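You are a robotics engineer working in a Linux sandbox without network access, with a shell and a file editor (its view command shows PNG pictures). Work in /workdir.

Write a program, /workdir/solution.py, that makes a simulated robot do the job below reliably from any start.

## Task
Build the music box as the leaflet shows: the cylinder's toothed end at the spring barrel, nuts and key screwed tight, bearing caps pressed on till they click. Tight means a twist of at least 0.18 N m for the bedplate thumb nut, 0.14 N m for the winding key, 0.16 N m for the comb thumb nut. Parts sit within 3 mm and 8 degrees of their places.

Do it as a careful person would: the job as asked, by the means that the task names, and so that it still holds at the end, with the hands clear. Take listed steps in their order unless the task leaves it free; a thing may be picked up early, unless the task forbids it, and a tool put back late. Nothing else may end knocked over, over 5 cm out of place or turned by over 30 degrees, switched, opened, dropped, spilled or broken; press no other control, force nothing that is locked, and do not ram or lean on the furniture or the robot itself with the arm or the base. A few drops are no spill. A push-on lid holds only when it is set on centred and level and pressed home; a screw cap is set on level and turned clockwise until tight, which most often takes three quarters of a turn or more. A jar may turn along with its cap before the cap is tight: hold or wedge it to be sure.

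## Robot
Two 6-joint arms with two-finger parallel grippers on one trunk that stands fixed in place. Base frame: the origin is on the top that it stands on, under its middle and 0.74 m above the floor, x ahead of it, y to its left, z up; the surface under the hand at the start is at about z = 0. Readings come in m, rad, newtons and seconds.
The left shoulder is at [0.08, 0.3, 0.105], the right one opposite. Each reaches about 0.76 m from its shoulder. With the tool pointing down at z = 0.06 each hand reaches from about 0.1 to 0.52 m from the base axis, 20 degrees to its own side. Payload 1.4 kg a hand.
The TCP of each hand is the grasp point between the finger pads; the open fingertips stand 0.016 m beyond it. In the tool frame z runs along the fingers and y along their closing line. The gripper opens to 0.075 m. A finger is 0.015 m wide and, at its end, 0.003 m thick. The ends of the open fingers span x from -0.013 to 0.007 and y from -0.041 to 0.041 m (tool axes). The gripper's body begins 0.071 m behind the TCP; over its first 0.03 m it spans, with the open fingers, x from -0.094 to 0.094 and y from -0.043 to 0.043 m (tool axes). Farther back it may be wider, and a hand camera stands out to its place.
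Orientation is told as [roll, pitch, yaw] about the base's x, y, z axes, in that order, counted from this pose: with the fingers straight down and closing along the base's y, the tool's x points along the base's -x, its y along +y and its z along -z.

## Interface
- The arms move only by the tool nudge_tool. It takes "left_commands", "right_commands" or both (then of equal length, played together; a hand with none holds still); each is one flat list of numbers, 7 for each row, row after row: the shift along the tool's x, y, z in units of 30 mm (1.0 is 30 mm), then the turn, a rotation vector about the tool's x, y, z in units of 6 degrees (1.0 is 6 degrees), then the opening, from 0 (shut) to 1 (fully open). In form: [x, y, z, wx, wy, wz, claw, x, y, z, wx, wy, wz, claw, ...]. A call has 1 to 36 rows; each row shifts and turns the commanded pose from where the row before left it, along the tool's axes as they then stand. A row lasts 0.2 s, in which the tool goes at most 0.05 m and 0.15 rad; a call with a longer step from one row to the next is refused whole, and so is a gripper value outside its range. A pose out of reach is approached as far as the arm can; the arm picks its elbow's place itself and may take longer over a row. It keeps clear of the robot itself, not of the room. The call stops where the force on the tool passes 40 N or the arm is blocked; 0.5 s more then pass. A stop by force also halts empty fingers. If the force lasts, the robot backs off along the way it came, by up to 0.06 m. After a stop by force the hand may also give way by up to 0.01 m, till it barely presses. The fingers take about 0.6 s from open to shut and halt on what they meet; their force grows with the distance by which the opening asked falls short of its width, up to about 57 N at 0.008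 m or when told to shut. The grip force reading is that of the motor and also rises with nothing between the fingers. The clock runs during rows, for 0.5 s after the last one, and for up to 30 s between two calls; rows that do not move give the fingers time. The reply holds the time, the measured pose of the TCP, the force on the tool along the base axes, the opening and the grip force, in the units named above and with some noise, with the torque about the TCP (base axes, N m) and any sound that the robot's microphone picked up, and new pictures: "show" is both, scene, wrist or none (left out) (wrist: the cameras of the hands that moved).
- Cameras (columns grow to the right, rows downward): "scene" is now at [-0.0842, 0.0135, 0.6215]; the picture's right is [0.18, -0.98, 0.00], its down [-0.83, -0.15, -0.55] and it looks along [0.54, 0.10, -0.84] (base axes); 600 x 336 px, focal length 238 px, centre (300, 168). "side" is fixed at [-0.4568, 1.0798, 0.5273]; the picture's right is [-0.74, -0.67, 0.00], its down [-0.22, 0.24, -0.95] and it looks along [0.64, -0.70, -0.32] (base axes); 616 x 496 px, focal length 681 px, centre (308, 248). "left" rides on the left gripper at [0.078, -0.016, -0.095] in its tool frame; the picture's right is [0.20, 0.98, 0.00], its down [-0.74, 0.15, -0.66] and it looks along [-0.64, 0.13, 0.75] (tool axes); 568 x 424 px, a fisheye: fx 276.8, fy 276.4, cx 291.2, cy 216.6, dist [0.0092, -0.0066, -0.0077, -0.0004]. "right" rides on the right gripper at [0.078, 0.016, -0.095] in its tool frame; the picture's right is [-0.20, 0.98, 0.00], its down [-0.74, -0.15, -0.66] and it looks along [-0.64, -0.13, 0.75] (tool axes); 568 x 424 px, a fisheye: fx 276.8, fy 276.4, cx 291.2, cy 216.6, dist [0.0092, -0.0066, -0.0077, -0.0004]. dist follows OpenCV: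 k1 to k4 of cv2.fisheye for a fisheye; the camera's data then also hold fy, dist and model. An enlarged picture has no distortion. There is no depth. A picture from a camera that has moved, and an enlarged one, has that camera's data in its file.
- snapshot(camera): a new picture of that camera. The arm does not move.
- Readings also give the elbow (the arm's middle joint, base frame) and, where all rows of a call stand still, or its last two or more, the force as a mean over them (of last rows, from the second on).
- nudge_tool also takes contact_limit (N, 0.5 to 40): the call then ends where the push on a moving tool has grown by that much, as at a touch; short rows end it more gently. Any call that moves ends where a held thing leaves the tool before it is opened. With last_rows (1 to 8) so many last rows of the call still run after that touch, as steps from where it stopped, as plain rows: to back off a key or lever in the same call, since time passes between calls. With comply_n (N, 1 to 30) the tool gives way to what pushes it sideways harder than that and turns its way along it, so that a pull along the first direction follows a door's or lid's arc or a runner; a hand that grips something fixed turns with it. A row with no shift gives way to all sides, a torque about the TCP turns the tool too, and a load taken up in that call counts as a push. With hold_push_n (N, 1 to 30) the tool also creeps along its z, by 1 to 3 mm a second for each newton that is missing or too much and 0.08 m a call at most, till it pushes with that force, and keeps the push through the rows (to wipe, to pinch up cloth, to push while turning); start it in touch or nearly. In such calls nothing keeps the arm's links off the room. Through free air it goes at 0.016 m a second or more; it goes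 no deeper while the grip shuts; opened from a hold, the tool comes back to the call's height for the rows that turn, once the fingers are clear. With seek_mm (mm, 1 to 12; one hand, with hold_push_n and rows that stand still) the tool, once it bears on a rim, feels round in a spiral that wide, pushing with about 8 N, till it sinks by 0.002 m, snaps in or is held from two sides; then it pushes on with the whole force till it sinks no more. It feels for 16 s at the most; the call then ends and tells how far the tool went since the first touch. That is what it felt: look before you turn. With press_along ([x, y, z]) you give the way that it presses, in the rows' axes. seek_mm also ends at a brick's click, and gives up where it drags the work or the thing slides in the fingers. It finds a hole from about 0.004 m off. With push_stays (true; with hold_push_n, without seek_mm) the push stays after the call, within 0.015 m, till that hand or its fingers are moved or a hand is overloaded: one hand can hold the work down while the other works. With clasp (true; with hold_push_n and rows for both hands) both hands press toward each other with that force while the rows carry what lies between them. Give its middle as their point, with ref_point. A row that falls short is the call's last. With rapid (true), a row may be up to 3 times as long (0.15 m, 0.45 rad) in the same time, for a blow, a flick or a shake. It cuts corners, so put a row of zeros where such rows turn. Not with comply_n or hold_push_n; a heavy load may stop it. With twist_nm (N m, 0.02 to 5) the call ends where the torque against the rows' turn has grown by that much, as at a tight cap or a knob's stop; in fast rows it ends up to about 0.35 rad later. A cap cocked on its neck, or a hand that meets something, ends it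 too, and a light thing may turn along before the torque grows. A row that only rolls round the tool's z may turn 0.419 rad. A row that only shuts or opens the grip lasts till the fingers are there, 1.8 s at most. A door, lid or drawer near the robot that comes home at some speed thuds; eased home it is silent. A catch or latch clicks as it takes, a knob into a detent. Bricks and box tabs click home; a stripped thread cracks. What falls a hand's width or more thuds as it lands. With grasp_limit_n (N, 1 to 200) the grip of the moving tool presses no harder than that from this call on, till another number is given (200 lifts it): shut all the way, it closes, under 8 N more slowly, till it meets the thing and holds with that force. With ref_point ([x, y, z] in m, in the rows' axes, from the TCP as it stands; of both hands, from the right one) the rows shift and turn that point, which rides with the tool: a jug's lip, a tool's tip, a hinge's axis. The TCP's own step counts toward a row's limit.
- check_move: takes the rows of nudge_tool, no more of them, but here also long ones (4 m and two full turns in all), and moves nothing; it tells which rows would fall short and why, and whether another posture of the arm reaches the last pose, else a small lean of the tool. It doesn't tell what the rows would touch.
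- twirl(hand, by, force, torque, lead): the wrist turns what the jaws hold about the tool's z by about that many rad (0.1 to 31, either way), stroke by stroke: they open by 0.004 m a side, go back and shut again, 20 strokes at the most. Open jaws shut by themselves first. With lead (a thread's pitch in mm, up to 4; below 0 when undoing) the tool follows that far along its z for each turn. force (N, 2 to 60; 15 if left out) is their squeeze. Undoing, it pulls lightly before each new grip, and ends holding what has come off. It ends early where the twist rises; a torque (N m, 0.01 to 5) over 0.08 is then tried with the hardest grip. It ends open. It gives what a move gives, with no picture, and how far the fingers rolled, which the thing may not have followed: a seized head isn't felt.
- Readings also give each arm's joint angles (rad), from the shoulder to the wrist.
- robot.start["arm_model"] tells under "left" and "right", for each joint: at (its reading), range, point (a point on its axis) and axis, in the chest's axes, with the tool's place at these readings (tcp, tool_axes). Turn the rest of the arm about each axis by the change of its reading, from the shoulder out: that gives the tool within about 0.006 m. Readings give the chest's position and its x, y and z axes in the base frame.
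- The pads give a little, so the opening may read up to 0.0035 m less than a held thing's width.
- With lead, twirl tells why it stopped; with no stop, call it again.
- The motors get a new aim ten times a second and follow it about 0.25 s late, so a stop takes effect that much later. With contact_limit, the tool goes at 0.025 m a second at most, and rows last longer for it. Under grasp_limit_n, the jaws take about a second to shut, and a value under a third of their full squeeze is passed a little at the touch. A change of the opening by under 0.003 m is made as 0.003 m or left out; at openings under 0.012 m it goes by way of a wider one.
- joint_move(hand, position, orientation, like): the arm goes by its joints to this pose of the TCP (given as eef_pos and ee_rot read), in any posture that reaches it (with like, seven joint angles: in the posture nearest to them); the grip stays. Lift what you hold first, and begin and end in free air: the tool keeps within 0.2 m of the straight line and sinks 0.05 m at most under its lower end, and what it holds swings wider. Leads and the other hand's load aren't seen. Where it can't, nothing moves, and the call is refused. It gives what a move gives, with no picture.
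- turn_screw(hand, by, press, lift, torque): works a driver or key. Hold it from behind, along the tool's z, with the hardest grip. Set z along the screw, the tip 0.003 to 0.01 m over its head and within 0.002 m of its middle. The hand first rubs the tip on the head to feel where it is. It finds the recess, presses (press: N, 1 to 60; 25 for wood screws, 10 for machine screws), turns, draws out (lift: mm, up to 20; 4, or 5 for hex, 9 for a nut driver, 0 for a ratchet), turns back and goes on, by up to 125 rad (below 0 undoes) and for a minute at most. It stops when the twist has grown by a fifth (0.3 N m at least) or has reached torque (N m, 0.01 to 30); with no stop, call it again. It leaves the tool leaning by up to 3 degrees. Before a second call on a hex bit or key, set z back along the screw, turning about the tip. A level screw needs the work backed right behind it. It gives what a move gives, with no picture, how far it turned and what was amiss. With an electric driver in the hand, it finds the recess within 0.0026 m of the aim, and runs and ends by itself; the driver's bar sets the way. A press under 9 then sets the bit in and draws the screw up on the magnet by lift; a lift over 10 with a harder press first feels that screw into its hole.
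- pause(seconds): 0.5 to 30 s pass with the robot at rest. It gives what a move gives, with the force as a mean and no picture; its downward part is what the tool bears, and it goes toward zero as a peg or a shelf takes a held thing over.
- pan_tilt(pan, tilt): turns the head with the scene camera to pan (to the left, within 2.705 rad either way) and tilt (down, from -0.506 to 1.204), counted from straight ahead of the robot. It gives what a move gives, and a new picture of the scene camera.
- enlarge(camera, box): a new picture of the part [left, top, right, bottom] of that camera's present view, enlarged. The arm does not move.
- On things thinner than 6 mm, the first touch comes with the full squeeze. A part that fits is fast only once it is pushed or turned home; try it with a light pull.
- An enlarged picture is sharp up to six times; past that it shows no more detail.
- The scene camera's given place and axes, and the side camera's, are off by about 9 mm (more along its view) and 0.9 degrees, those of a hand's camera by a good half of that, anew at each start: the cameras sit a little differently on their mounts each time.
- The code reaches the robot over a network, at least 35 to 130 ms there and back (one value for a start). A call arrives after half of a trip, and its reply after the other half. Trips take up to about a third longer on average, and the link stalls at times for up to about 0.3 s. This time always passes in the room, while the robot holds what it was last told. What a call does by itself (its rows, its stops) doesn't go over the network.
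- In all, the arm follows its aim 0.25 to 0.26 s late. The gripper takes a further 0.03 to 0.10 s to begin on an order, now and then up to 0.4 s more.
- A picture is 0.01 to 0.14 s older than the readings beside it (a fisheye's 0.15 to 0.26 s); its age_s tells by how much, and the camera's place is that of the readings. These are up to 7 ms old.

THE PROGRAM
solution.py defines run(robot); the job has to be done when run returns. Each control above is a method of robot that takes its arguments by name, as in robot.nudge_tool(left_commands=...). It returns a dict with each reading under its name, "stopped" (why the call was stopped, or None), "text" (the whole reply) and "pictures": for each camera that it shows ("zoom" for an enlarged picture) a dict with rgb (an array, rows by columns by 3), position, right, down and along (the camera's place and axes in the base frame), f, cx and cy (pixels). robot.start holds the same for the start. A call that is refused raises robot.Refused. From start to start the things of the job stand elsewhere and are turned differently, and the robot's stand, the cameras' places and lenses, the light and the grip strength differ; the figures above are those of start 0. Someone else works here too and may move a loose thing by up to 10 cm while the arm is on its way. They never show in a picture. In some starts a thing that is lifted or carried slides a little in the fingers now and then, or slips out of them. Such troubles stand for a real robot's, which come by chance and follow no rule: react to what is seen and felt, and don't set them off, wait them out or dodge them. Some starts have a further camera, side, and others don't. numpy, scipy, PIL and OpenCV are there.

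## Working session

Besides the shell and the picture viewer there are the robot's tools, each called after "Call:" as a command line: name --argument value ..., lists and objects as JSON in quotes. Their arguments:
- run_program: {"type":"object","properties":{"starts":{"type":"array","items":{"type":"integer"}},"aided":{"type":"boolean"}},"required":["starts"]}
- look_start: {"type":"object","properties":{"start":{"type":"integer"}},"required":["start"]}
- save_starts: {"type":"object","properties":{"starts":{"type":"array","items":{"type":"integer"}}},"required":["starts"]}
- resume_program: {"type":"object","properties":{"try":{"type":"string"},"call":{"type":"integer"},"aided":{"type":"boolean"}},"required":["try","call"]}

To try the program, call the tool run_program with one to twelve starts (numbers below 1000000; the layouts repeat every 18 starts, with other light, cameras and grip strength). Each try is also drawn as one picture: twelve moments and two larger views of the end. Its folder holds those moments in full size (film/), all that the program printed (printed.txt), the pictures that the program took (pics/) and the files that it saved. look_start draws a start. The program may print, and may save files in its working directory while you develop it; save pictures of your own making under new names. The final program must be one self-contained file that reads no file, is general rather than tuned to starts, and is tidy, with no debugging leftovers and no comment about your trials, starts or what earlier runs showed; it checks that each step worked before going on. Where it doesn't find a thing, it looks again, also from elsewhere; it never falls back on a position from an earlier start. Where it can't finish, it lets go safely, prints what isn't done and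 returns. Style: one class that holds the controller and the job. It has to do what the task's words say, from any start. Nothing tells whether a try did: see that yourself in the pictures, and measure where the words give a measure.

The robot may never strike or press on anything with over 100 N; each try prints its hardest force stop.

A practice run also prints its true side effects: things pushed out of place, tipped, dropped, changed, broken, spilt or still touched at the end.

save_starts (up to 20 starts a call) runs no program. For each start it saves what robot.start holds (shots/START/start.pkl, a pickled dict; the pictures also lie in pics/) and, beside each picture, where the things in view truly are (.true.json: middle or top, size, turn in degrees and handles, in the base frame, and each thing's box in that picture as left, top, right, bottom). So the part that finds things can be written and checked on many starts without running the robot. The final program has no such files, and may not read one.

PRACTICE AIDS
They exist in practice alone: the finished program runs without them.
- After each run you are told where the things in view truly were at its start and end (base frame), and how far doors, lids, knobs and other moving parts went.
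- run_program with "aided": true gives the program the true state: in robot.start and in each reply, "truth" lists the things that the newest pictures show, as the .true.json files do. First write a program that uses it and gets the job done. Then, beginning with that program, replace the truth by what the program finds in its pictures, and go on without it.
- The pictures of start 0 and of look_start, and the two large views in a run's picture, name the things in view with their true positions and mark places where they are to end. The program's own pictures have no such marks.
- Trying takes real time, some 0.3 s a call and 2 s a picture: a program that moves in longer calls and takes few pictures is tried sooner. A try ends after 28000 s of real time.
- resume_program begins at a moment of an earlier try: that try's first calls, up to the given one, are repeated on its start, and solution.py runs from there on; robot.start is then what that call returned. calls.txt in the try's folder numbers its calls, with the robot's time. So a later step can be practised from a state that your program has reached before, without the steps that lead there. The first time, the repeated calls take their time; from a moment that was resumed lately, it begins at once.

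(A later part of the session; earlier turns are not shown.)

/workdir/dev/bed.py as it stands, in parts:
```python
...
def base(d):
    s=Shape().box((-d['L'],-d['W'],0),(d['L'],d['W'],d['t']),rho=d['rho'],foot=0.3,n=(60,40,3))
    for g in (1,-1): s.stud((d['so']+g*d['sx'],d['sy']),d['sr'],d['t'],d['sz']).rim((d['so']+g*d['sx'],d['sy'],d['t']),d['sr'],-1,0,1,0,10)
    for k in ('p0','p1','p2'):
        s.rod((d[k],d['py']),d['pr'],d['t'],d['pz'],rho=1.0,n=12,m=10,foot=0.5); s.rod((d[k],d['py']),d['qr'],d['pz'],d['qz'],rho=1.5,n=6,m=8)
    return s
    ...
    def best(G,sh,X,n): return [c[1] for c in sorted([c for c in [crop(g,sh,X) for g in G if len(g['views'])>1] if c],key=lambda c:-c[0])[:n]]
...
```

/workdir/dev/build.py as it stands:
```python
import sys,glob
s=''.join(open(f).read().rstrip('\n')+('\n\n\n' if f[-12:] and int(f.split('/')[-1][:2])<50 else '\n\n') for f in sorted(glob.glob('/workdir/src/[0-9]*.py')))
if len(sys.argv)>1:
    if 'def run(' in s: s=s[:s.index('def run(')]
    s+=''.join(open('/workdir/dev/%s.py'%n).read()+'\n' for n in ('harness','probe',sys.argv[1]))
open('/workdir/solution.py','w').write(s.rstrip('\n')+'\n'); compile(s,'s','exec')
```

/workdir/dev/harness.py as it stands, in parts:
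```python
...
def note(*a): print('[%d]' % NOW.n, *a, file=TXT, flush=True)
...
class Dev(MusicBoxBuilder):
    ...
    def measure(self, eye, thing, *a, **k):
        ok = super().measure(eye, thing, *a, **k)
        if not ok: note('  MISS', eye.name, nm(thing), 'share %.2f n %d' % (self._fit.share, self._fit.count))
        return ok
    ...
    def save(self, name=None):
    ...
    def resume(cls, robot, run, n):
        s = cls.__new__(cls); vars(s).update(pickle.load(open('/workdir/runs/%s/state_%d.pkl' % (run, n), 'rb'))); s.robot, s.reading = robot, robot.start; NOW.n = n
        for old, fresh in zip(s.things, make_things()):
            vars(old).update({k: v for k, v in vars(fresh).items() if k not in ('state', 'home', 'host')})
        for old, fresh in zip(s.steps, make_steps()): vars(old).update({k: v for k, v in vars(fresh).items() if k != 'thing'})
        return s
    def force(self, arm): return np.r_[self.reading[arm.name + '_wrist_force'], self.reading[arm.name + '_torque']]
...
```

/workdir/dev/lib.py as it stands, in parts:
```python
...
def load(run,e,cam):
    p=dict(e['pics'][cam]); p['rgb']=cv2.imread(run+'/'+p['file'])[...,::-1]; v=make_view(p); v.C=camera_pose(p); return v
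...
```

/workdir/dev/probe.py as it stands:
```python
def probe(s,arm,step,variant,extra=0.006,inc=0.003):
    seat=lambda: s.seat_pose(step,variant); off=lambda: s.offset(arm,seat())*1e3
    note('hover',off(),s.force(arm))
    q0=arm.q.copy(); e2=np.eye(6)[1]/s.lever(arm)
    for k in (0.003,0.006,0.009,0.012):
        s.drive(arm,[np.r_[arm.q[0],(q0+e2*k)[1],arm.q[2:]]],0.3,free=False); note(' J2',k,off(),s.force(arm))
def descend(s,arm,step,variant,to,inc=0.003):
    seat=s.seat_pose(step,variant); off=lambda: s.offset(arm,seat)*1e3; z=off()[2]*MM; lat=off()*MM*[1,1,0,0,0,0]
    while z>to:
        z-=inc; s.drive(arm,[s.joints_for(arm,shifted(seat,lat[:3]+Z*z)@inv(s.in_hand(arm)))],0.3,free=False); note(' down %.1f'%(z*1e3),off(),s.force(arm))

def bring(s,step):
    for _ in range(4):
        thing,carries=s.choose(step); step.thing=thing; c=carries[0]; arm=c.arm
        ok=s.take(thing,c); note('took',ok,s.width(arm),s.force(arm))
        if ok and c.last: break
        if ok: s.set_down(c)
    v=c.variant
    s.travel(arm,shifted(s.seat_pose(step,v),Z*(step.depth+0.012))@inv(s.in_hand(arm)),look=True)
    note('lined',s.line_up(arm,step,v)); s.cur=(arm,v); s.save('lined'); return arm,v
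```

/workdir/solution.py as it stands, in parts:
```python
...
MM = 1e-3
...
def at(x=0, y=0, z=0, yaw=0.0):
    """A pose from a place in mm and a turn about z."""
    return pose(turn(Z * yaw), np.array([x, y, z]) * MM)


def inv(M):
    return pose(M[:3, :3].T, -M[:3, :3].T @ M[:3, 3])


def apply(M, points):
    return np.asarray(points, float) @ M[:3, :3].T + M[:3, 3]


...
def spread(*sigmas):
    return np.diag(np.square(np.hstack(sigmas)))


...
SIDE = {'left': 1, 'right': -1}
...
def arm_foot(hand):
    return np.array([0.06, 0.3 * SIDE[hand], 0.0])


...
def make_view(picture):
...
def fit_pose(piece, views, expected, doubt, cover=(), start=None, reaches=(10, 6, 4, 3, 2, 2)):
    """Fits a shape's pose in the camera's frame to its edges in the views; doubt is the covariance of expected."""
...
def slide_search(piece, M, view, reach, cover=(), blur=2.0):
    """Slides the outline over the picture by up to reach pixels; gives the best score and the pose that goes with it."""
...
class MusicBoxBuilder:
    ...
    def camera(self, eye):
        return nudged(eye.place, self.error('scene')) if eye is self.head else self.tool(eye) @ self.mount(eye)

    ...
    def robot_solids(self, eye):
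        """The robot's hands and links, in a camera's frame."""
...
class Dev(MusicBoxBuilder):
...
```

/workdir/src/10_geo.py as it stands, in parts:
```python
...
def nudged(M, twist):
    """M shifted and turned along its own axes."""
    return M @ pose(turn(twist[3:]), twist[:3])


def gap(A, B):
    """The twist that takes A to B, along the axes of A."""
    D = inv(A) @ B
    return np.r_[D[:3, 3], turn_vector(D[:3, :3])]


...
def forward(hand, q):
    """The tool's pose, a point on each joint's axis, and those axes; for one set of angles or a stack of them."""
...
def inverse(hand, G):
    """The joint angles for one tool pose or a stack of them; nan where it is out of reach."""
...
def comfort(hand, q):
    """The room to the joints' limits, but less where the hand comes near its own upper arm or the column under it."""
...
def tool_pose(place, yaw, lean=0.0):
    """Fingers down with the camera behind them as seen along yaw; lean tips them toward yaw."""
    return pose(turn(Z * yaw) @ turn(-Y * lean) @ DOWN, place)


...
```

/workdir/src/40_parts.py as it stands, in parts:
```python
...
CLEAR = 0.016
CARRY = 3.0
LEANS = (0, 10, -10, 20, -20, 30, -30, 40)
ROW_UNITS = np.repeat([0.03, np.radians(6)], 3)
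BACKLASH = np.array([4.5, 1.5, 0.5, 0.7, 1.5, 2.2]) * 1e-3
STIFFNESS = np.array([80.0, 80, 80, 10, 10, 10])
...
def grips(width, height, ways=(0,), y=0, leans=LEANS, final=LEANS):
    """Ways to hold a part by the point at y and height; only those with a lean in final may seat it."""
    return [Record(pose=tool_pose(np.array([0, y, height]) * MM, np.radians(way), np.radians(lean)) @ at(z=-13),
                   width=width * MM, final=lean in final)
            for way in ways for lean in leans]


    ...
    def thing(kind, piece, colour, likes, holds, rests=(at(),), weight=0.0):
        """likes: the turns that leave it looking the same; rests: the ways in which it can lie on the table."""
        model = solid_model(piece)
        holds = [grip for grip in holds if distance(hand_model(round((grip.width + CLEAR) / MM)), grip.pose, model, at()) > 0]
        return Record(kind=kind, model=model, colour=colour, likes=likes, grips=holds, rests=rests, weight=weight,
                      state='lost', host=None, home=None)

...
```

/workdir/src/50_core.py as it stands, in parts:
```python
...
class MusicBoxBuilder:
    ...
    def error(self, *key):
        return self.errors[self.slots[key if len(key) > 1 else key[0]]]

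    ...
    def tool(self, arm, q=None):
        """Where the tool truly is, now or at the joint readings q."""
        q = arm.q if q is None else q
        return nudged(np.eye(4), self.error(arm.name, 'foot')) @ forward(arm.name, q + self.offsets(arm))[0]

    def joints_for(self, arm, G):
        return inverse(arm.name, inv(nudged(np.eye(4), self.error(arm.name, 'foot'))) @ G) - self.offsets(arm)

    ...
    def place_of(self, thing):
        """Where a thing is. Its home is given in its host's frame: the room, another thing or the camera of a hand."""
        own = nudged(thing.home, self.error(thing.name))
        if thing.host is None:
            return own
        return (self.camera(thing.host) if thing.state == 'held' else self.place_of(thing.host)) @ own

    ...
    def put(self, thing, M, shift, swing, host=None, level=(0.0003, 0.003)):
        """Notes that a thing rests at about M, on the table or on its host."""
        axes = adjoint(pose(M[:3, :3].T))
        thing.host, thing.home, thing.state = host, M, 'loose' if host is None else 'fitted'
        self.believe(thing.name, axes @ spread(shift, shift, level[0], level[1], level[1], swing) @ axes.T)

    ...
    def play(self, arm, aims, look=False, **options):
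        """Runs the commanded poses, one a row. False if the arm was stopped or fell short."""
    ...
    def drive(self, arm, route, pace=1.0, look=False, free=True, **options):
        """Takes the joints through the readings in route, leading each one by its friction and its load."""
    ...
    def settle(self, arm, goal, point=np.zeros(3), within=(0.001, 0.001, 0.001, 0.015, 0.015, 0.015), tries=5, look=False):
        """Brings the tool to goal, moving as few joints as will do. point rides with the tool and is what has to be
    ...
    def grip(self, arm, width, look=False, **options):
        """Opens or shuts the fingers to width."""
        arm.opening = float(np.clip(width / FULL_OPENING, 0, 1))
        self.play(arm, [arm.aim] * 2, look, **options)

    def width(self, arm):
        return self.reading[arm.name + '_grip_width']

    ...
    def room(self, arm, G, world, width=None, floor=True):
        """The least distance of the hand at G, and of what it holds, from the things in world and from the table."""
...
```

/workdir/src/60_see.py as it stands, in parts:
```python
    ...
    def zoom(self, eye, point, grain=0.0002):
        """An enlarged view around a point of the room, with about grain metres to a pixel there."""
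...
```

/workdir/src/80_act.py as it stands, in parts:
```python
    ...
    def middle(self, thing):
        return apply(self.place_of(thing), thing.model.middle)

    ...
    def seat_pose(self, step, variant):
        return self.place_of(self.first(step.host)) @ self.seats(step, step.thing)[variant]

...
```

```bash
cd /workdir && cat > dev/t_base.py <<'E'
import sys,os,pickle,json; os.chdir('/tmp'); exec(open('/workdir/solution.py').read())
class R: pass
out={}
for k in range(18):
    r=R(); r.start=pickle.load(open('/workdir/shots/%d/start.pkl'%k,'rb')); s=Dev(r); s.head.view=v=make_view(r.start['pictures']['scene'])
    back=inv(s.camera(s.head)); best=[]
    for x in (0.32,0.36,0.40,0.44):
        for y in np.arange(-0.4,0.5,0.04):
            for yaw in (-0.08,0,0.08):
                best.append(slide_search(s.base.model,back@at(x*1e3,y*1e3,7,yaw-np.pi/2),v,7,(),1.0))
    best.sort(key=lambda b:-b[0]); f=max((fit_pose(s.base.model,[v],M,spread(.01,.01,.005,.02,.02,.1),s.robot_solids(s.head),reaches=(4,3,2)) for _,M in best[:6]),key=lambda f:f.share)
    M=inv(back)@f.pose; out[k]=M; d=lambda p:min(np.linalg.norm(apply(M,np.array(p)*MM)[:2]-arm_foot(h)[:2]) for h in SIDE)
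    print(k,M[:3,3],'yaw %.0f share %.2f/%.2f'%(np.degrees(np.arctan2(M[1,0],M[0,0])),f.share,best[0][0]),'key %.3f nuts %.3f %.3f comb %.3f %.3f bells %.3f'%(d([-101,7,0]),d([-100,-57,0]),d([100,-57,0]),d([-37,-57,0]),d([37,-57,0]),max(d([x,67,0]) for x in (-62,0,56))))
pickle.dump(out,open('/workdir/dev/bases.pkl','wb'))
E
python3 dev/t_base.py
```

```text
0 [0.42 0.42 0.03] yaw -84 share 0.31/0.25 key 0.417 nuts 0.360 0.311 comb 0.333 0.314 bells 0.458
1 [ 0.38 -0.13 -0.  ] yaw -90 share 0.75/0.28 key 0.429 nuts 0.381 0.277 comb 0.339 0.299 bells 0.456
2 [0.45 0.22 0.01] yaw -98 share 0.30/0.28 key 0.411 nuts 0.348 0.359 comb 0.339 0.343 bells 0.469
3 [0.41 0.31 0.01] yaw -89 share 0.74/0.38 key 0.370 nuts 0.309 0.310 comb 0.295 0.295 bells 0.421
4 [0.4  0.3  0.01] yaw -90 share 0.69/0.27 key 0.358 nuts 0.297 0.299 comb 0.283 0.283 bells 0.409
5 [0.39 0.37 0.01] yaw -91 share 0.62/0.24 key 0.381 nuts 0.325 0.277 comb 0.297 0.278 bells 0.422
6 [0.4  0.23 0.  ] yaw -90 share 0.79/0.29 key 0.352 nuts 0.288 0.331 comb 0.288 0.304 bells 0.428
7 [ 0.4  -0.01  0.  ] yaw -91 share 0.84/0.29 key 0.407 nuts 0.354 0.335 comb 0.394 0.374 bells 0.494
8 [0.41 0.36 0.02] yaw -98 share 0.56/0.28 key 0.402 nuts 0.348 0.277 comb 0.314 0.287 bells 0.437
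9 [ 0.41 -0.35  0.01] yaw -92 share 0.32/0.30 key 0.362 nuts 0.299 0.327 comb 0.294 0.304 bells 0.429
10 [ 0.34 -0.06 -0.  ] yaw -89 share 0.65/0.28 key 0.386 nuts 0.342 0.270 comb 0.361 0.308 bells 0.457
11 [0.4  0.18 0.01] yaw -91 share 0.82/0.26 key 0.354 nuts 0.290 0.360 comb 0.300 0.327 bells 0.447
12 [ 0.39 -0.42  0.01] yaw -89 share 0.24/0.32 key 0.334 nuts 0.271 0.352 comb 0.284 0.315 bells 0.434
13 [0.41 0.1  0.01] yaw -90 share 0.83/0.30 key 0.373 nuts 0.312 0.421 comb 0.338 0.379 bells 0.492
14 [0.4  0.1  0.02] yaw -89 share 0.68/0.30 key 0.363 nuts 0.303 0.413 comb 0.330 0.374 bells 0.485
15 [0.41 0.27 0.01] yaw -91 share 0.85/0.36 key 0.369 nuts 0.307 0.321 comb 0.297 0.303 bells 0.428
16 [0.4  0.34 0.02] yaw -85 share 0.45/0.33 key 0.371 nuts 0.311 0.301 comb 0.293 0.289 bells 0.420
17 [0.4  0.33 0.01] yaw -92 share 0.33/0.29 key 0.371 nuts 0.313 0.282 comb 0.289 0.277 bells 0.415
```

```bash
cd /workdir && cat >> src/80_act.py <<'E'

    def turning_pose(self, thing, yaw):
        """The tool on a nut or key, leaning so that the wrist is over the thread."""
        return tool_pose(apply(self.place_of(thing), thing.grips[0].point), yaw, TURNING_LEAN) @ at(z=-13)

    def arc(self, arm, thing):
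        """The longest run of yaws, clockwise, through which a hand can turn a thing."""
        toward = np.arctan2(*(self.middle(thing) - arm_foot(arm.name))[1::-1])
        options, world = toward + np.arange(2.0, -2.01, -0.1), self.world(arm, [thing])
        poses = np.array([self.turning_pose(thing, yaw) for yaw in options])
        good = comfort(arm.name, self.joints_for(arm, poses)) > 0.08
        good[good] = [self.room(arm, G, world, thing.grips[0].width + 0.01) > 0.002 for G in poses[good]]
        return max(np.split(options, np.flatnonzero(~good)), key=len)[int(not good[0]):]
E
python3 - <<'E'
s=open('/workdir/src/40_parts.py').read()
s=s.replace("width=width * MM, final=lean in final)","point=np.array([0, y, height]) * MM, width=width * MM, final=lean in final)").replace("CARRY = 3.0\n","CARRY = 3.0\nTURNING_LEAN = np.radians(14)\n")
open('/workdir/src/40_parts.py','w').write(s)
s=open('/workdir/src/80_act.py').read()
s=s.replace("        return max(np.split(options, np.flatnonzero(~good)), key=len)[int(not good[0]):]","        runs = [list(run) for fine, run in itertools.groupby(range(len(good)), good.__getitem__) if fine]\n        return options[max(runs, key=len, default=[])]")
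open('/workdir/src/80_act.py','w').write(s)
E
cat > dev/x_d.py <<'E'
def run(robot):
    s = Dev.resume(robot,'016_start13',91)
    try:
        step=s.steps[1]; arm,v=s.cur; th=arm.held; seat=s.seat_pose(step,v)
        s.put(th,step.seat@at(z=6),0.0004,0.02,s.base,(0.003,0.02)); arm.held=None; s.grip(arm,0.026+0.014)
        A=s.arc(arm,th); note('arc',A[[0,-1]]); yaw=np.arctan2(*(-s.tool(arm)[1::-1,0]))
        for k in range(8):
            t0=s.reading['clock']
            back=[s.joints_for(arm,s.turning_pose(th,y)) for y in np.linspace(yaw,A[0],int(abs(A[0]-yaw)/0.1)+2)[1:]]
            s.drive(arm,back,2.8,look=True,rapid=True)
            s.put(th,nudged(th.home,s.error(th.name)),0.0004,0.02,s.base,(0.002,0.02))
            z=s.zoom(arm,s.middle(th),0.00014); s.measure(arm,s.bedplate,z,0.4); s.measure(arm,th,z)
            tr=[t for t in NOW.truth if 'bedplate thumb' in t['name'] and t['centre'][2]>0.03]
            note('height',(inv(s.place_of(s.bedplate))@s.place_of(th))[:3,3]*1e3,[(t['centre'][2],t['yaw'],t['tilt']) for t in tr])
            s.settle(arm,s.turning_pose(th,A[0]),within=(.0015,.0015,.0015,.03,.03,.1),tries=2)
            s.grip(arm,0,grasp_limit_n=20); w=s.width(arm); F0=s.force(arm)
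            for part in np.array_split(A[1:],2):
                ok=s.drive(arm,[s.joints_for(arm,s.turning_pose(th,y)) for y in part],1.0,free=False,twist_nm=0.15)
                yaw=np.arctan2(*(-s.tool(arm)[1::-1,0])); G=s.turning_pose(th,yaw)
                note(' stroke',ok,'yaw %.2f/%.2f'%(yaw,part[-1]),'w %.4f'%w,gap(G,s.tool(arm))*1e3,s.force(arm),'lead',(inverse(arm.name,arm.aim)-arm.q)*1e3)
                if not ok: break
            if not ok: s.save('stopped'); break
            s.grip(arm,0.026+0.014); note('time',s.reading['clock']-t0)
    finally: s.save()
E
python3 dev/build.py x_d
```

```text
(no output)
```

Call:
resume_program --try "016_start13" --call 91 --aided true

```text
start 13: the program ran to its end; ended at 278 s after 54 calls; force stops 0; side effects: none; picture: runs/017_start13/film.png
truly, at the start (base frame, m): bedplate middle [0.47, 0.385, 0.026], turned -90.0 degrees; spring barrel middle [0.325, 0.488, 0.012], turned -151.0 degrees; pinned cylinder middle [0.495, -0.203, 0.018], turned -83.0 degrees; steel comb middle [0.388, -0.162, 0.006], turned -110.0 degrees; governor middle [0.208, -0.264, 0.024], turned 76.0 degrees; governor fan middle [0.156, 0.028, 0.007], turned -105.0 degrees; large bell middle [0.313, -0.282, 0.013], turned -112.0 degrees; middle bell middle [0.593, -0.409, 0.013], turned -107.0 degrees; small bell middle [0.228, 0.009, 0.013], turned 158.0 degrees; bedplate thumb nut middle [0.358, 0.271, 0.009], turned 93.0 degrees; bedplate thumb nut middle [0.291, 0.421, 0.009], turned -2.0 degrees; winding key middle [0.269, 0.277, 0.007], turned -102.0 degrees; bearing cap middle [0.216, 0.346, 0.008], turned -38.0 degrees; bearing cap middle [0.171, 0.442, 0.008], turned -92.0 degrees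; comb thumb nut middle [0.411, -0.312, 0.009], turned 144.0 degrees; comb thumb nut middle [0.409, -0.422, 0.009], turned 104.0 degrees
truly, at the end (base frame, m): bedplate middle [0.375, 0.08, 0.055], turned -90.0 degrees; spring barrel middle [0.325, 0.488, 0.012], turned -151.0 degrees; pinned cylinder middle [0.495, -0.203, 0.018], turned -83.0 degrees; steel comb middle [0.388, -0.162, 0.006], turned -110.0 degrees; governor middle [0.208, -0.264, 0.024], turned 76.0 degrees; governor fan middle [0.156, 0.028, 0.007], turned -105.0 degrees; large bell middle [0.313, -0.282, 0.013], turned -112.0 degrees; middle bell middle [0.593, -0.409, 0.013], turned -107.0 degrees; small bell middle [0.228, 0.009, 0.013], turned 158.0 degrees; bedplate thumb nut middle [0.358, 0.271, 0.009], turned 93.0 degrees; bedplate thumb nut middle [0.338, 0.18, 0.044], turned -24.0 degrees; winding key middle [0.269, 0.277, 0.007], turned -102.0 degrees; bearing cap middle [0.216, 0.346, 0.008], turned -38.0 degrees; bearing cap middle [0.171, 0.442, 0.008], turned -92.0 degrees; comb thumb nut middle [0.411, -0.312, 0.009], turned 144.0 degrees; comb thumb nut middle [0.409, -0.422, 0.009], turned 104.0 degrees
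```

```bash
cd /workdir && cat runs/017*/trace.txt
```

```text
[92] arc [ 1.49 -2.41]
[94]   see l bedplate#1 0.92 n168 s1.9 [-1.8 -0.2 -0.4  2.5  7.4 -1.9]
[94]   see l bedplate nut#11 0.71 n137 s1.3 [  0.1   0.1   0.5  -0.3 -31.8  -0.1]
[94] height [-100.82  -37.04   11.18] [(0.049, -31.0, 0)]
[96]   settle 2 calls 0.7 [-1.   0.4 -0.4]
[98]  stroke True yaw -0.50/-0.51 w 0.0250 [-0.03 -0.16  0.24 -6.61  2.05  0.01] [ 4.9  -1.1  -0.6  -0.07 -0.04  0.12] lead [ -6.44 -16.59   9.33  22.99 -29.28 -15.98]
[99]  stroke True yaw -2.40/-2.41 w 0.0250 [-0.59 -1.32  1.01  9.52  5.65 -0.03] [-5.1   1.6  -1.   -0.04 -0.04  0.11] lead [  0.35  19.64 -28.62  17.88   6.06 -20.26]
[100] time 16.900000000000006
[102]   see l bedplate#1 0.89 n177 s2.8 [-2.9 -1.1 -1.2  1.3 11.9 -2.3]
[102]   see l bedplate nut#11 0.73 n137 s0.7 [ -0.   -0.   -0.7  -0.4 -14.5   0.1]
[102] height [-100.81  -37.04   10.47] [(0.048, 106.0, 0)]
[103]   settle 1 calls 0.7 [ 0.5 -0.   1. ]
[105]  stroke True yaw -0.49/-0.51 w 0.0249 [ 0.39 -0.02 -0.46  2.3  -6.04  0.01] [ 4.3  -0.6   0.2  -0.01  0.01  0.09] lead [ -7.38  -6.77   3.31  20.   -18.06 -19.41]
[106]  stroke True yaw -2.40/-2.41 w 0.0249 [ 0.79 -0.92 -0.02 -2.13 10.86  0.01] [-3.7   2.5  -1.1  -0.14 -0.01  0.06] lead [ -8.03  27.37 -31.59  22.79   8.17 -27.41]
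[107] time 17.80000000000001
[109]   see l bedplate#1 0.89 n167 s1.9 [-1.7 -0.9 -0.4  0.9  6.8 -2.1]
[109]   see l bedplate nut#11 0.72 n136 s0.4 [ 0.1 -0.  -0.6  1.1 -6.2 -0. ]
[109] height [-100.81  -36.99    9.85] [(0.048, -121.0, 0)]
[109]   settle 0 calls 0.6 [-0.5  0.9  0.5]
[111]  stroke True yaw -0.50/-0.51 w 0.0250 [ -0.33   0.55  -0.17  -2.66 -13.11  -0.02] [ 4.3  -1.6   0.5  -0.14 -0.02  0.1 ] lead [ -8.58  -4.88  -2.15  28.67 -15.16 -14.27]
[112]  stroke True yaw -2.40/-2.41 w 0.0250 [ 0.66 -1.18  0.26  2.83  8.68 -0.01] [-4.7   2.   -0.6  -0.12 -0.09  0.09] lead [ -8.47  25.43 -31.    16.74   7.97 -17.12]
[113] time 17.69999999999999
[115]   see l bedplate#1 0.92 n180 s1.6 [-0.8  0.  -1.   0.3  7.1  0.5]
[115]   see l bedplate nut#11 0.71 n136 s0.5 [ 0.1 -0.2 -0.7 -2.8 -4.  -0.1]
[115] height [-100.74  -36.9     9.13] [(0.047, 17.0, 0)]
[116]   settle 1 calls 0.9 [0.4 0.4 1.3]
[118]  stroke True yaw -0.50/-0.51 w 0.0249 [ 0.05  0.94 -0.92 -5.7  -9.22 -0.03] [ 5.2  -1.1   1.4  -0.11  0.04  0.08] lead [ -8.12  -2.02  -0.67  23.01 -17.83 -18.69]
[119]  stroke True yaw -2.40/-2.41 w 0.0249 [ 1.41 -1.09 -0.52  3.17 16.16 -0.03] [-2.3   1.7  -0.2  -0.09 -0.03  0.09] lead [ -4.94  31.91 -35.46  19.59   2.62 -24.75]
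[120] time 18.80000000000001
[122]   see l bedplate#1 0.91 n176 s1.4 [-0.8  0.3 -0.9  1.8  6.3  0.8]
[122]   see l bedplate nut#11 0.74 n137 s0.3 [ 0.  -0.  -0.6 -2.7 -0.6 -0.1]
[122] height [-100.72  -36.89    8.58] [(0.046, 149.0, 0)]
[122]   settle 0 calls 0.6 [-0.8 -0.4  0.6]
[124]  stroke True yaw -0.50/-0.51 w 0.0252 [  0.78   0.55  -1.11 -11.8   -9.2   -0.05] [ 6.5  -1.1   0.3  -0.15  0.    0.1 ] lead [ -6.72  -0.72  -4.09  25.31 -19.71 -21.39]
[125]  stroke True yaw -2.41/-2.41 w 0.0252 [ 1.37 -1.5  -0.41  6.16 20.86 -0.06] [-4.2   1.9   0.2  -0.15 -0.14  0.11] lead [ -2.17  35.64 -40.35  19.29  -3.5  -13.2 ]
[126] time 17.299999999999983
[128]   see l bedplate#1 0.92 n157 s1.0 [-0.9  0.2 -0.2  1.7  3.6 -1. ]
[128]   see l bedplate nut#11 0.74 n137 s0.3 [-0.  -0.  -0.6 -2.9 -0.6 -0. ]
[128] height [-100.69  -36.92    7.95] [(0.046, -73.0, 0)]
[128]   settle 0 calls 0.9 [-1.4 -0.8  1. ]
[130]  stroke True yaw -0.50/-0.51 w 0.0250 [  1.3    0.92  -1.33 -13.7  -11.21  -0.08] [ 4.5  -0.4   0.3  -0.15  0.01  0.08] lead [ -0.54   4.83  -9.18  22.79 -19.09 -20.37]
[131]  stroke True yaw -2.40/-2.41 w 0.0250 [ 2.28 -1.08 -1.12  3.38 24.41 -0.04] [-2.9   1.9  -0.2  -0.14 -0.01  0.1 ] lead [  2.43  37.79 -39.43  19.26  -4.08 -27.51]
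[132] time 17.100000000000023
[134]   see l bedplate#1 0.90 n170 s1.1 [-0.4  0.3 -0.8  1.7  4.2  0.7]
[134]   see l bedplate nut#11 0.71 n137 s0.4 [ 0.   0.1 -0.8 -2.5  0.4 -0.1]
[134] height [-100.72  -36.89    7.24] [(0.045, 62.0, 0)]
[135]   settle 1 calls 0.7 [-0.1  0.2  1. ]
[137]  stroke True yaw -0.50/-0.51 w 0.0252 [  0.25   0.65  -1.5  -11.64 -15.41  -0.09] [ 4.8  -1.3   0.4  -0.16 -0.01  0.08] lead [ -1.24   8.14  -9.76  26.91 -16.4  -13.12]
[138]  stroke True yaw -2.40/-2.41 w 0.0252 [ 1.49 -1.36 -1.12  7.19 20.34 -0.07] [-4.6   1.8  -0.4  -0.05 -0.01  0.09] lead [  1.94  42.04 -41.93  14.57  -2.07 -25.23]
[139] time 18.19999999999999
[141]   see l bedplate#1 0.94 n168 s1.3 [-0.9 -0.3 -1.1  1.9  4.1 -1.3]
[141]   see l bedplate nut#11 0.73 n137 s0.3 [ 0.  -0.  -0.6 -1.6  0.5 -0. ]
[141] height [-100.69  -36.88    6.62] [(0.045, -160.0, 0)]
[141]   settle 0 calls 1.0 [-1.5 -0.   1.1]
[143]  stroke True yaw -0.51/-0.51 w 0.0250 [  0.66  -0.43  -1.06  -9.6  -15.6   -0.07] [ 4.2  -1.4   0.1  -0.09  0.    0.16] lead [  0.72  10.42 -13.46  27.15 -14.91 -14.81]
[144]  stroke True yaw -2.40/-2.41 w 0.0250 [ 0.68 -0.61 -0.56  3.11 18.53 -0.03] [-4.6   1.8   0.3   0.02  0.07  0.07] lead [  5.52  47.32 -48.58  18.51   1.25 -26.54]
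[145] time 18.30000000000001
```

```bash
cd /workdir && cat > dev/x_d.py <<'E'
def run(robot):
    s = Dev.resume(robot,'016_start13',91)
    try:
        step=s.steps[1]; arm,v=s.cur; th=arm.held; seat=s.seat_pose(step,v)
        s.put(th,step.seat@at(z=6),0.0004,0.02,s.base,(0.003,0.02)); arm.held=None; s.grip(arm,0.026+0.014,grasp_limit_n=200)
        A=s.arc(arm,th); note('arc',A[[0,-1]]); tyaw=lambda: np.arctan2(*(-s.tool(arm)[1::-1,0])); yaw=tyaw(); h=6
        for k in range(14):
            t0=s.reading['clock']; look=k%3==0 or h<1.5
            back=[s.joints_for(arm,s.turning_pose(th,y)) for y in np.linspace(yaw,A[0],int(abs(A[0]-yaw)/0.1)+2)[1:]]
            s.drive(arm,back,3.0,look=look,free=False,rapid=True)
            if look:
                s.put(th,nudged(th.home,s.error(th.name)),0.0004,0.02,s.base,(0.002,0.02))
                z=s.zoom(arm,s.middle(th),0.00014); s.measure(arm,s.bedplate,z,0.4); s.measure(arm,th,z)
                h=(inv(s.place_of(s.bedplate))@s.place_of(th))[2,3]*1e3-5; note('height',h)
            note(' at',gap(s.turning_pose(th,A[0]),s.tool(arm))*1e3)
            s.settle(arm,s.turning_pose(th,A[0]),within=(.003,.003,.002,.04,.04,.2),tries=2)
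            s.grip(arm,0); w=s.width(arm)
            if h>1.2:
                ok=s.drive(arm,[s.joints_for(arm,s.turning_pose(th,y)) for y in A[1:]],3.0,free=False,rapid=True); h-=0.65; th.home=th.home@at(z=-0.65)
            else:
                ok=s.drive(arm,[s.joints_for(arm,s.turning_pose(th,y)) for y in A[1:]],0.8,free=False,twist_nm=0.12); h-=0.65
            yaw=tyaw(); G=s.turning_pose(th,yaw)
            note(' stroke',ok,'yaw %.2f'%yaw,'w %.4f'%w,gap(G,s.tool(arm))*1e3,s.force(arm),'lead',(inverse(arm.name,arm.aim)-arm.q)*1e3)
            if not ok: s.save('stopped'); break
            s.grip(arm,0.026+0.014); note('time',s.reading['clock']-t0)
        for k in range(30):
            arm.opening=0; q=inverse(arm.name,arm.aim); q[5]-=0.02; s.play(arm,[forward(arm.name,q)[0]]*3)
            note(' J6 %.3f lead %.0f'%(arm.q[5],(q-arm.q)[5]*1e3),s.force(arm)[3:],[t['yaw'] for t in NOW.truth if 'bedplate thumb' in t['name'] and t['centre'][2]>0.03])
    finally: s.save()
E
python3 dev/build.py x_d
```

```text
(no output)
```

Call:
resume_program --try "016_start13" --call 91 --aided true

```text
start 13: the program ran to its end; ended at 252 s after 73 calls; force stops 0; side effects: mb bed nut2 is still touched; picture: runs/018_start13/film.png
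truly, at the start (base frame, m): bedplate middle [0.47, 0.385, 0.026], turned -90.0 degrees; spring barrel middle [0.325, 0.488, 0.012], turned -151.0 degrees; pinned cylinder middle [0.495, -0.203, 0.018], turned -83.0 degrees; steel comb middle [0.388, -0.162, 0.006], turned -110.0 degrees; governor middle [0.208, -0.264, 0.024], turned 76.0 degrees; governor fan middle [0.156, 0.028, 0.007], turned -105.0 degrees; large bell middle [0.313, -0.282, 0.013], turned -112.0 degrees; middle bell middle [0.593, -0.409, 0.013], turned -107.0 degrees; small bell middle [0.228, 0.009, 0.013], turned 158.0 degrees; bedplate thumb nut middle [0.358, 0.271, 0.009], turned 93.0 degrees; bedplate thumb nut middle [0.291, 0.421, 0.009], turned -2.0 degrees; winding key middle [0.269, 0.277, 0.007], turned -102.0 degrees; bearing cap middle [0.216, 0.346, 0.008], turned -38.0 degrees; bearing cap middle [0.171, 0.442, 0.008], turned -92.0 degrees; comb thumb nut middle [0.411, -0.312, 0.009], turned 144.0 degrees; comb thumb nut middle [0.409, -0.422, 0.009], turned 104.0 degrees
truly, at the end (base frame, m): bedplate middle [0.375, 0.08, 0.055], turned -90.0 degrees; spring barrel middle [0.325, 0.488, 0.012], turned -151.0 degrees; pinned cylinder middle [0.495, -0.203, 0.018], turned -83.0 degrees; steel comb middle [0.388, -0.162, 0.006], turned -110.0 degrees; governor middle [0.208, -0.264, 0.024], turned 76.0 degrees; governor fan middle [0.156, 0.028, 0.007], turned -105.0 degrees; large bell middle [0.313, -0.282, 0.013], turned -112.0 degrees; middle bell middle [0.593, -0.409, 0.013], turned -107.0 degrees; small bell middle [0.228, 0.009, 0.013], turned 158.0 degrees; bedplate thumb nut middle [0.358, 0.271, 0.009], turned 93.0 degrees; bedplate thumb nut middle [0.338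, 0.18, 0.044], turned -158.0 degrees; winding key middle [0.269, 0.277, 0.007], turned -102.0 degrees; bearing cap middle [0.216, 0.346, 0.008], turned -38.0 degrees; bearing cap middle [0.171, 0.442, 0.008], turned -92.0 degrees; comb thumb nut middle [0.411, -0.312, 0.009], turned 144.0 degrees; comb thumb nut middle [0.409, -0.422, 0.009], turned 104.0 degrees
```

```bash
cd /workdir && grep -v ' see ' runs/018*/trace.txt
```

```text
[92] arc [ 1.49 -2.41]
[94] height 6.116958529648269
[94]  at [-0.66  2.41  0.8  -3.22  1.11 -2.44]
[94]   settle 0 calls 0.8 [-2.3  1.  -0.6]
[96]  stroke True yaw -2.37 w 0.0248 [-0.09 -1.53  1.07  9.94  6.8  -0.03] [-4.8   1.2   0.3   0.01 -0.01  0.09] lead [ -5.2   21.34 -25.02  32.01   8.39 -47.37]
[97] time 7.600000000000023
[98]  at [ 1.83  4.15  1.37 -8.87  9.45 43.14]
[100]   settle 2 calls 0.6 [-1.7  1.2 -0.5]
[102]  stroke True yaw -2.37 w 0.0244 [-1.34 -1.13  0.89 11.6  -2.26  0.01] [-5.7   0.   -0.3   0.18 -0.01  0.06] lead [ -0.63  17.02 -28.74  21.28  18.33 -47.74]
[103] time 10.199999999999989
[104]  at [ 1.86  0.93 -0.56 -4.15 14.44 41.34]
[104]   settle 0 calls 0.6 [-1.1 -1.9  0.1]
[106]  stroke True yaw -2.39 w 0.0246 [ 0.26 -0.93 -1.12  6.67  6.4  -0.02] [-4.4   0.9   0.9   0.04  0.04  0.06] lead [ -4.51  17.32 -26.28  19.06   9.51 -21.97]
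[107] time 8.400000000000006
[109] height 4.247655352030488
[109]  at [-0.25 -0.68 -0.47 -5.13  9.34 -0.4 ]
[109]   settle 0 calls 0.3 [0.7 0.1 0.5]
[111]  stroke True yaw -2.36 w 0.0248 [ 1.06 -1.22 -0.49 12.18  5.45 -0.03] [-3.9   0.7   0.    0.18  0.17  0.08] lead [ -6.87  17.02 -23.53  24.54   8.07 -49.33]
[112] time 8.799999999999983
[113]  at [ 0.57  1.04  0.   -5.4   8.48 22.31]
[113]   settle 0 calls 0.4 [-1.1 -0.5 -0.1]
[115]  stroke True yaw -2.38 w 0.0243 [ 1.24 -1.46 -0.76  7.06  7.1  -0.03] [-3.6   1.4  -0.7   0.07  0.13  0.06] lead [ -6.44  17.96 -29.35  23.94   9.88 -33.96]
[116] time 8.5
[117]  at [ 1.47  1.8   0.34 -3.08 14.11 40.18]
[117]   settle 0 calls 0.6 [-1.9 -1.2 -0.7]
[119]  stroke True yaw -2.37 w 0.0248 [ 1.81 -1.29 -0.31  6.5  14.63 -0.05] [-3.7   1.1   0.2   0.23  0.21  0.08] lead [ -7.56  21.88 -34.24  33.23   4.58 -49.26]
[120] time 7.900000000000006
[122] height 2.4717147080879744
[122]  at [ 0.69 -0.11 -0.18 -1.82  9.94  1.67]
[122]   settle 0 calls 0.2 [ 0.  -0.7  0. ]
[124]  stroke True yaw -2.37 w 0.0243 [ 1.53 -0.85 -0.51  5.42 14.53 -0.04] [-4.    0.3   0.2   0.22  0.26  0.16] lead [ -6.88  21.5  -32.45  34.53   4.17 -51.43]
[125] time 8.700000000000017
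[126]  at [ 1.32  1.06  0.21 -1.79 10.04 42.55]
[126]   settle 0 calls 0.4 [-1.2 -1.1 -0.5]
[128]  stroke True yaw -2.37 w 0.0248 [ 0.65 -0.98 -0.36  5.08  6.39 -0.02] [-4.3   0.9  -0.5   0.13  0.03  0.08] lead [ -6.73  19.21 -31.67  29.36  10.6  -47.07]
[129] time 8.299999999999983
[131] height 1.145440586789296
[131]  at [-0.13  0.38  0.   -4.55 10.94  2.03]
[131]   settle 0 calls 0.3 [-0.4  0.2  0. ]
[133] STOP nudge_tool stopped in row 19 (left hand): the torque grew by the amount asked; the commanded pose is now the measured one
[133] TEXT stopped in row 19 (left hand): the torque grew by the amount asked; the commanded pose is now the measured one
[134]  stroke False yaw -0.36 w 0.0244 [ 0.75  0.29  0.11  3.8  -0.02  0.  ] [ 1.3   0.7  -0.3  -0.17  0.2   0.03] lead [-0.61 -0.05 -0.35  0.34 -2.61 -9.02]
[134] CHECKPOINT stopped clock 216.7 real 92
[135]  J6 0.086 lead -21 [-0.25  0.24  0.13] [-123.0]
[136]  J6 0.068 lead -23 [-0.18  0.3   0.11] [-124.0]
[137]  J6 0.045 lead -20 [-0.24  0.29  0.08] [-125.0]
[138]  J6 0.027 lead -22 [-0.29  0.26  0.07] [-126.0]
[139]  J6 0.010 lead -25 [-0.26  0.22  0.11] [-127.0]
[140]  J6 -0.005 lead -30 [-0.24  0.3   0.11] [-128.0]
[141]  J6 -0.034 lead -21 [-0.22  0.32  0.11] [-130.0]
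[142]  J6 -0.053 lead -22 [-0.25  0.32  0.09] [-131.0]
[143]  J6 -0.073 lead -22 [-0.27  0.27  0.1 ] [-133.0]
[144]  J6 -0.087 lead -28 [-0.24  0.34  0.11] [-134.0]
[145]  J6 -0.102 lead -33 [-0.29  0.29  0.07] [-135.0]
[146]  J6 -0.123 lead -32 [-0.27  0.28  0.08] [-136.0]
[147]  J6 -0.145 lead -30 [-0.06  0.12  0.1 ] [-137.0]
[148]  J6 -0.169 lead -26 [-0.13  0.06  0.11] [-139.0]
[149]  J6 -0.186 lead -29 [-0.21  0.12  0.1 ] [-140.0]
[150]  J6 -0.207 lead -28 [-0.18  0.16  0.07] [-141.0]
[151]  J6 -0.219 lead -35 [-0.15  0.1   0.1 ] [-142.0]
[152]  J6 -0.243 lead -32 [-0.26  0.22  0.06] [-143.0]
[153]  J6 -0.260 lead -35 [-0.18  0.22  0.1 ] [-144.0]
[154]  J6 -0.281 lead -34 [-0.23  0.28  0.06] [-146.0]
[155]  J6 -0.300 lead -35 [-0.26  0.29  0.08] [-147.0]
[156]  J6 -0.317 lead -38 [-0.23  0.32  0.1 ] [-148.0]
[157]  J6 -0.344 lead -31 [-0.22  0.25  0.08] [-149.0]
[158]  J6 -0.356 lead -39 [-0.23  0.29  0.09] [-150.0]
[159]  J6 -0.376 lead -39 [-0.19  0.27  0.06] [-152.0]
[160]  J6 -0.395 lead -40 [-0.14  0.28  0.13] [-153.0]
[161]  J6 -0.411 lead -44 [-0.19  0.28  0.08] [-154.0]
[162]  J6 -0.436 lead -39 [-0.21  0.31  0.1 ] [-155.0]
[163]  J6 -0.454 lead -41 [-0.23  0.37  0.08] [-156.0]
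[164]  J6 -0.472 lead -43 [-0.26  0.36  0.06] [-158.0]
```

```bash
cd /workdir && cat >> dev/probe.py <<'E'
def tyaw(s,arm): return np.arctan2(*(-s.tool(arm)[1::-1,0]))
def creep(s,arm,th,yaw,end,inc,most,word):
    while yaw>end:
        yaw-=inc; q=s.joints_for(arm,s.turning_pose(th,yaw)); rate=(q-s.joints_for(arm,s.turning_pose(th,yaw+0.02)))/0.02
        s.drive(arm,[q],0.6,free=False); tau=(STIFFNESS*(q-arm.q))@rate
        note(' yaw %.2f lag %.0f tau %.2f tz %.2f'%(yaw,(tyaw(s,arm)-yaw)*1e3,tau,s.force(arm)[5]),[t['yaw'] for t in NOW.truth if word in t['name'] and t['centre'][2]>0.03])
        if tau>most or 'crack' in s.reading['text']: return True
E
cat > dev/x_d.py <<'E'
def run(robot):
    s = Dev.resume(robot,'018_start13',134)
    try:
        step=s.steps[1]; arm,v=s.cur; th=step.thing; A=s.arc(arm,th)
        for k in range(3):
            if creep(s,arm,th,tyaw(s,arm),A[-1],0.14,2.5,'bedplate thumb'): break
            s.grip(arm,0.04); s.drive(arm,[s.joints_for(arm,s.turning_pose(th,y)) for y in A[::-1]],3.0,look=True,free=False,rapid=True)
            s.put(th,nudged(th.home,s.error(th.name)),0.0004,0.02,s.base,(0.002,0.02))
            z=s.zoom(arm,s.middle(th),0.00014); s.measure(arm,s.bedplate,z,0.4); s.measure(arm,th,z)
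            note('height',(inv(s.place_of(s.bedplate))@s.place_of(th))[2,3]*1e3-5); s.grip(arm,0); s.save('stroke')
    finally: s.save()
E
python3 dev/build.py x_d
```

```text
(no output)
```

Call:
resume_program --try "018_start13" --call 134 --aided true

```text
start 13: the program ran to its end; ended at 318 s after 83 calls; force stops 0; side effects: mb bed nut2 is still touched; picture: runs/019_start13/film.png
truly, at the start (base frame, m): bedplate middle [0.47, 0.385, 0.026], turned -90.0 degrees; spring barrel middle [0.325, 0.488, 0.012], turned -151.0 degrees; pinned cylinder middle [0.495, -0.203, 0.018], turned -83.0 degrees; steel comb middle [0.388, -0.162, 0.006], turned -110.0 degrees; governor middle [0.208, -0.264, 0.024], turned 76.0 degrees; governor fan middle [0.156, 0.028, 0.007], turned -105.0 degrees; large bell middle [0.313, -0.282, 0.013], turned -112.0 degrees; middle bell middle [0.593, -0.409, 0.013], turned -107.0 degrees; small bell middle [0.228, 0.009, 0.013], turned 158.0 degrees; bedplate thumb nut middle [0.358, 0.271, 0.009], turned 93.0 degrees; bedplate thumb nut middle [0.291, 0.421, 0.009], turned -2.0 degrees; winding key middle [0.269, 0.277, 0.007], turned -102.0 degrees; bearing cap middle [0.216, 0.346, 0.008], turned -38.0 degrees; bearing cap middle [0.171, 0.442, 0.008], turned -92.0 degrees; comb thumb nut middle [0.411, -0.312, 0.009], turned 144.0 degrees; comb thumb nut middle [0.409, -0.422, 0.009], turned 104.0 degrees
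truly, at the end (base frame, m): bedplate middle [0.375, 0.08, 0.055], turned -90.0 degrees; spring barrel middle [0.325, 0.488, 0.012], turned -151.0 degrees; pinned cylinder middle [0.495, -0.203, 0.018], turned -83.0 degrees; steel comb middle [0.388, -0.162, 0.006], turned -110.0 degrees; governor middle [0.208, -0.264, 0.024], turned 76.0 degrees; governor fan middle [0.156, 0.028, 0.007], turned -105.0 degrees; large bell middle [0.313, -0.282, 0.013], turned -112.0 degrees; middle bell middle [0.593, -0.409, 0.013], turned -107.0 degrees; small bell middle [0.228, 0.009, 0.013], turned 158.0 degrees; bedplate thumb nut middle [0.358, 0.271, 0.009], turned 93.0 degrees; bedplate thumb nut middle [0.338, 0.18, 0.043], turned -83.0 degrees; winding key middle [0.269, 0.277, 0.007], turned -102.0 degrees; bearing cap middle [0.216, 0.346, 0.008], turned -38.0 degrees; bearing cap middle [0.171, 0.442, 0.008], turned -92.0 degrees; comb thumb nut middle [0.411, -0.312, 0.009], turned 144.0 degrees; comb thumb nut middle [0.409, -0.422, 0.009], turned 104.0 degrees
```

```bash
cd /workdir && grep -v ' see ' runs/019*/trace.txt
```

```text
[135]  yaw -0.50 lag 21 tau 0.12 tz 0.11 [-129.0]
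[136]  yaw -0.64 lag 10 tau 0.08 tz 0.07 [-138.0]
[137]  yaw -0.78 lag 11 tau 0.11 tz 0.10 [-146.0]
[138]  yaw -0.92 lag 11 tau 0.09 tz 0.08 [-154.0]
[139]  yaw -1.06 lag 10 tau 0.07 tz 0.08 [-163.0]
[140]  yaw -1.20 lag 10 tau 0.07 tz 0.10 [-171.0]
[141]  yaw -1.34 lag 14 tau 0.11 tz 0.11 [-179.0]
[142]  yaw -1.48 lag 13 tau 0.14 tz 0.11 [173.0]
[143]  yaw -1.62 lag 14 tau 0.12 tz 0.11 [165.0]
[144]  yaw -1.76 lag 12 tau -0.01 tz 0.05 [157.0]
[145]  yaw -1.90 lag 14 tau 0.12 tz 0.11 [149.0]
[146]  yaw -2.04 lag 13 tau 0.12 tz 0.07 [141.0]
[147]  yaw -2.18 lag 11 tau 0.09 tz 0.10 [132.0]
[148]  yaw -2.32 lag 13 tau 0.05 tz 0.07 [125.0]
[151] height 0.41007700047095597
[152] CHECKPOINT stroke clock 239.6 real 125
[153]  yaw 1.34 lag 12 tau 0.11 tz 0.07 [117.0]
[154]  yaw 1.20 lag 14 tau 0.23 tz 0.09 [110.0]
[155]  yaw 1.06 lag 8 tau 0.15 tz 0.08 [101.0]
[156]  yaw 0.92 lag 7 tau 0.14 tz 0.08 [94.0]
[157]  yaw 0.78 lag 9 tau 0.17 tz 0.10 [86.0]
[158]  yaw 0.64 lag 10 tau 0.17 tz 0.07 [78.0]
[159]  yaw 0.50 lag 8 tau 0.15 tz 0.13 [70.0]
[160]  yaw 0.36 lag 11 tau 0.16 tz 0.08 [62.0]
[161]  yaw 0.22 lag 6 tau 0.09 tz 0.11 [54.0]
[162]  yaw 0.08 lag 4 tau 0.11 tz 0.09 [46.0]
[163]  yaw -0.06 lag 7 tau 0.12 tz 0.10 [39.0]
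[164]  yaw -0.20 lag 15 tau 0.18 tz 0.07 [31.0]
[165]  yaw -0.34 lag 14 tau 0.17 tz 0.11 [23.0]
[166]  yaw -0.48 lag 7 tau 0.09 tz 0.10 [15.0]
[167]  yaw -0.62 lag 9 tau 0.11 tz 0.06 [7.0]
[168]  yaw -0.76 lag 11 tau 0.11 tz 0.09 [-1.0]
[169]  yaw -0.90 lag 12 tau 0.10 tz 0.13 [-8.0]
[170]  yaw -1.04 lag 12 tau 0.05 tz 0.13 [-16.0]
[171]  yaw -1.18 lag 22 tau 0.22 tz 0.14 [-24.0]
[172]  yaw -1.32 lag 32 tau 0.28 tz 0.24 [-31.0]
[173]  yaw -1.46 lag 37 tau 0.38 tz 0.33 [-38.0]
[174]  yaw -1.60 lag 45 tau 0.51 tz 0.47 [-45.0]
[175]  yaw -1.74 lag 59 tau 0.56 tz 0.53 [-51.0]
[176]  yaw -1.88 lag 68 tau 0.75 tz 0.62 [-57.0]
[177]  yaw -2.02 lag 77 tau 0.83 tz 0.71 [-63.0]
[178]  yaw -2.16 lag 84 tau 0.85 tz 0.83 [-69.0]
[179]  yaw -2.30 lag 64 tau 0.56 tz 0.54 [-69.0]
[180]  yaw -2.44 lag 45 tau 0.43 tz 0.37 [-70.0]
[181] TEXT left hand out of reach, approached as far as the arm can: row 1 (row 1: the arm can't take that pose from this posture; short by 0.0 m and 0.07 rad)
[184] height 0.18073694941747043
[185] CHECKPOINT stroke clock 279.4 real 195
[186]  yaw 1.35 lag 68 tau 0.59 tz 0.57 [-70.0]
[187]  yaw 1.21 lag 44 tau 0.51 tz 0.35 [-71.0]
[188]  yaw 1.07 lag 61 tau 0.70 tz 0.49 [-71.0]
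[189]  yaw 0.93 lag 86 tau 0.94 tz 0.74 [-71.0]
[190]  yaw 0.79 lag 67 tau 0.76 tz 0.58 [-72.0]
[191]  yaw 0.65 lag 47 tau 0.50 tz 0.35 [-73.0]
[192]  yaw 0.51 lag 61 tau 0.58 tz 0.55 [-73.0]
[193]  yaw 0.37 lag 85 tau 0.87 tz 0.81 [-74.0]
[194]  yaw 0.23 lag 67 tau 0.67 tz 0.58 [-74.0]
[195]  yaw 0.09 lag 46 tau 0.45 tz 0.31 [-75.0]
[196]  yaw -0.05 lag 60 tau 0.60 tz 0.53 [-75.0]
[197]  yaw -0.19 lag 89 tau 0.89 tz 0.79 [-76.0]
[198]  yaw -0.33 lag 64 tau 0.63 tz 0.61 [-76.0]
[199]  yaw -0.47 lag 44 tau 0.44 tz 0.37 [-77.0]
[200]  yaw -0.61 lag 57 tau 0.57 tz 0.54 [-77.0]
[201]  yaw -0.75 lag 85 tau 0.87 tz 0.80 [-78.0]
[202]  yaw -0.89 lag 61 tau 0.60 tz 0.54 [-78.0]
[203]  yaw -1.03 lag 37 tau 0.41 tz 0.35 [-79.0]
[204]  yaw -1.17 lag 53 tau 0.52 tz 0.63 [-79.0]
[205]  yaw -1.31 lag 79 tau 0.80 tz 0.75 [-79.0]
[206]  yaw -1.45 lag 65 tau 0.63 tz 0.57 [-80.0]
[207]  yaw -1.59 lag 37 tau 0.35 tz 0.31 [-80.0]
[208]  yaw -1.73 lag 59 tau 0.54 tz 0.61 [-81.0]
[209]  yaw -1.87 lag 81 tau 0.72 tz 0.71 [-81.0]
[210]  yaw -2.01 lag 60 tau 0.61 tz 0.57 [-82.0]
[211]  yaw -2.15 lag 34 tau 0.30 tz 0.35 [-82.0]
[212]  yaw -2.29 lag 62 tau 0.56 tz 0.63 [-82.0]
[213]  yaw -2.43 lag 85 tau 0.82 tz 0.73 [-83.0]
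[216] height 0.16098451962776483
[217] CHECKPOINT stroke clock 318.4 real 252
```

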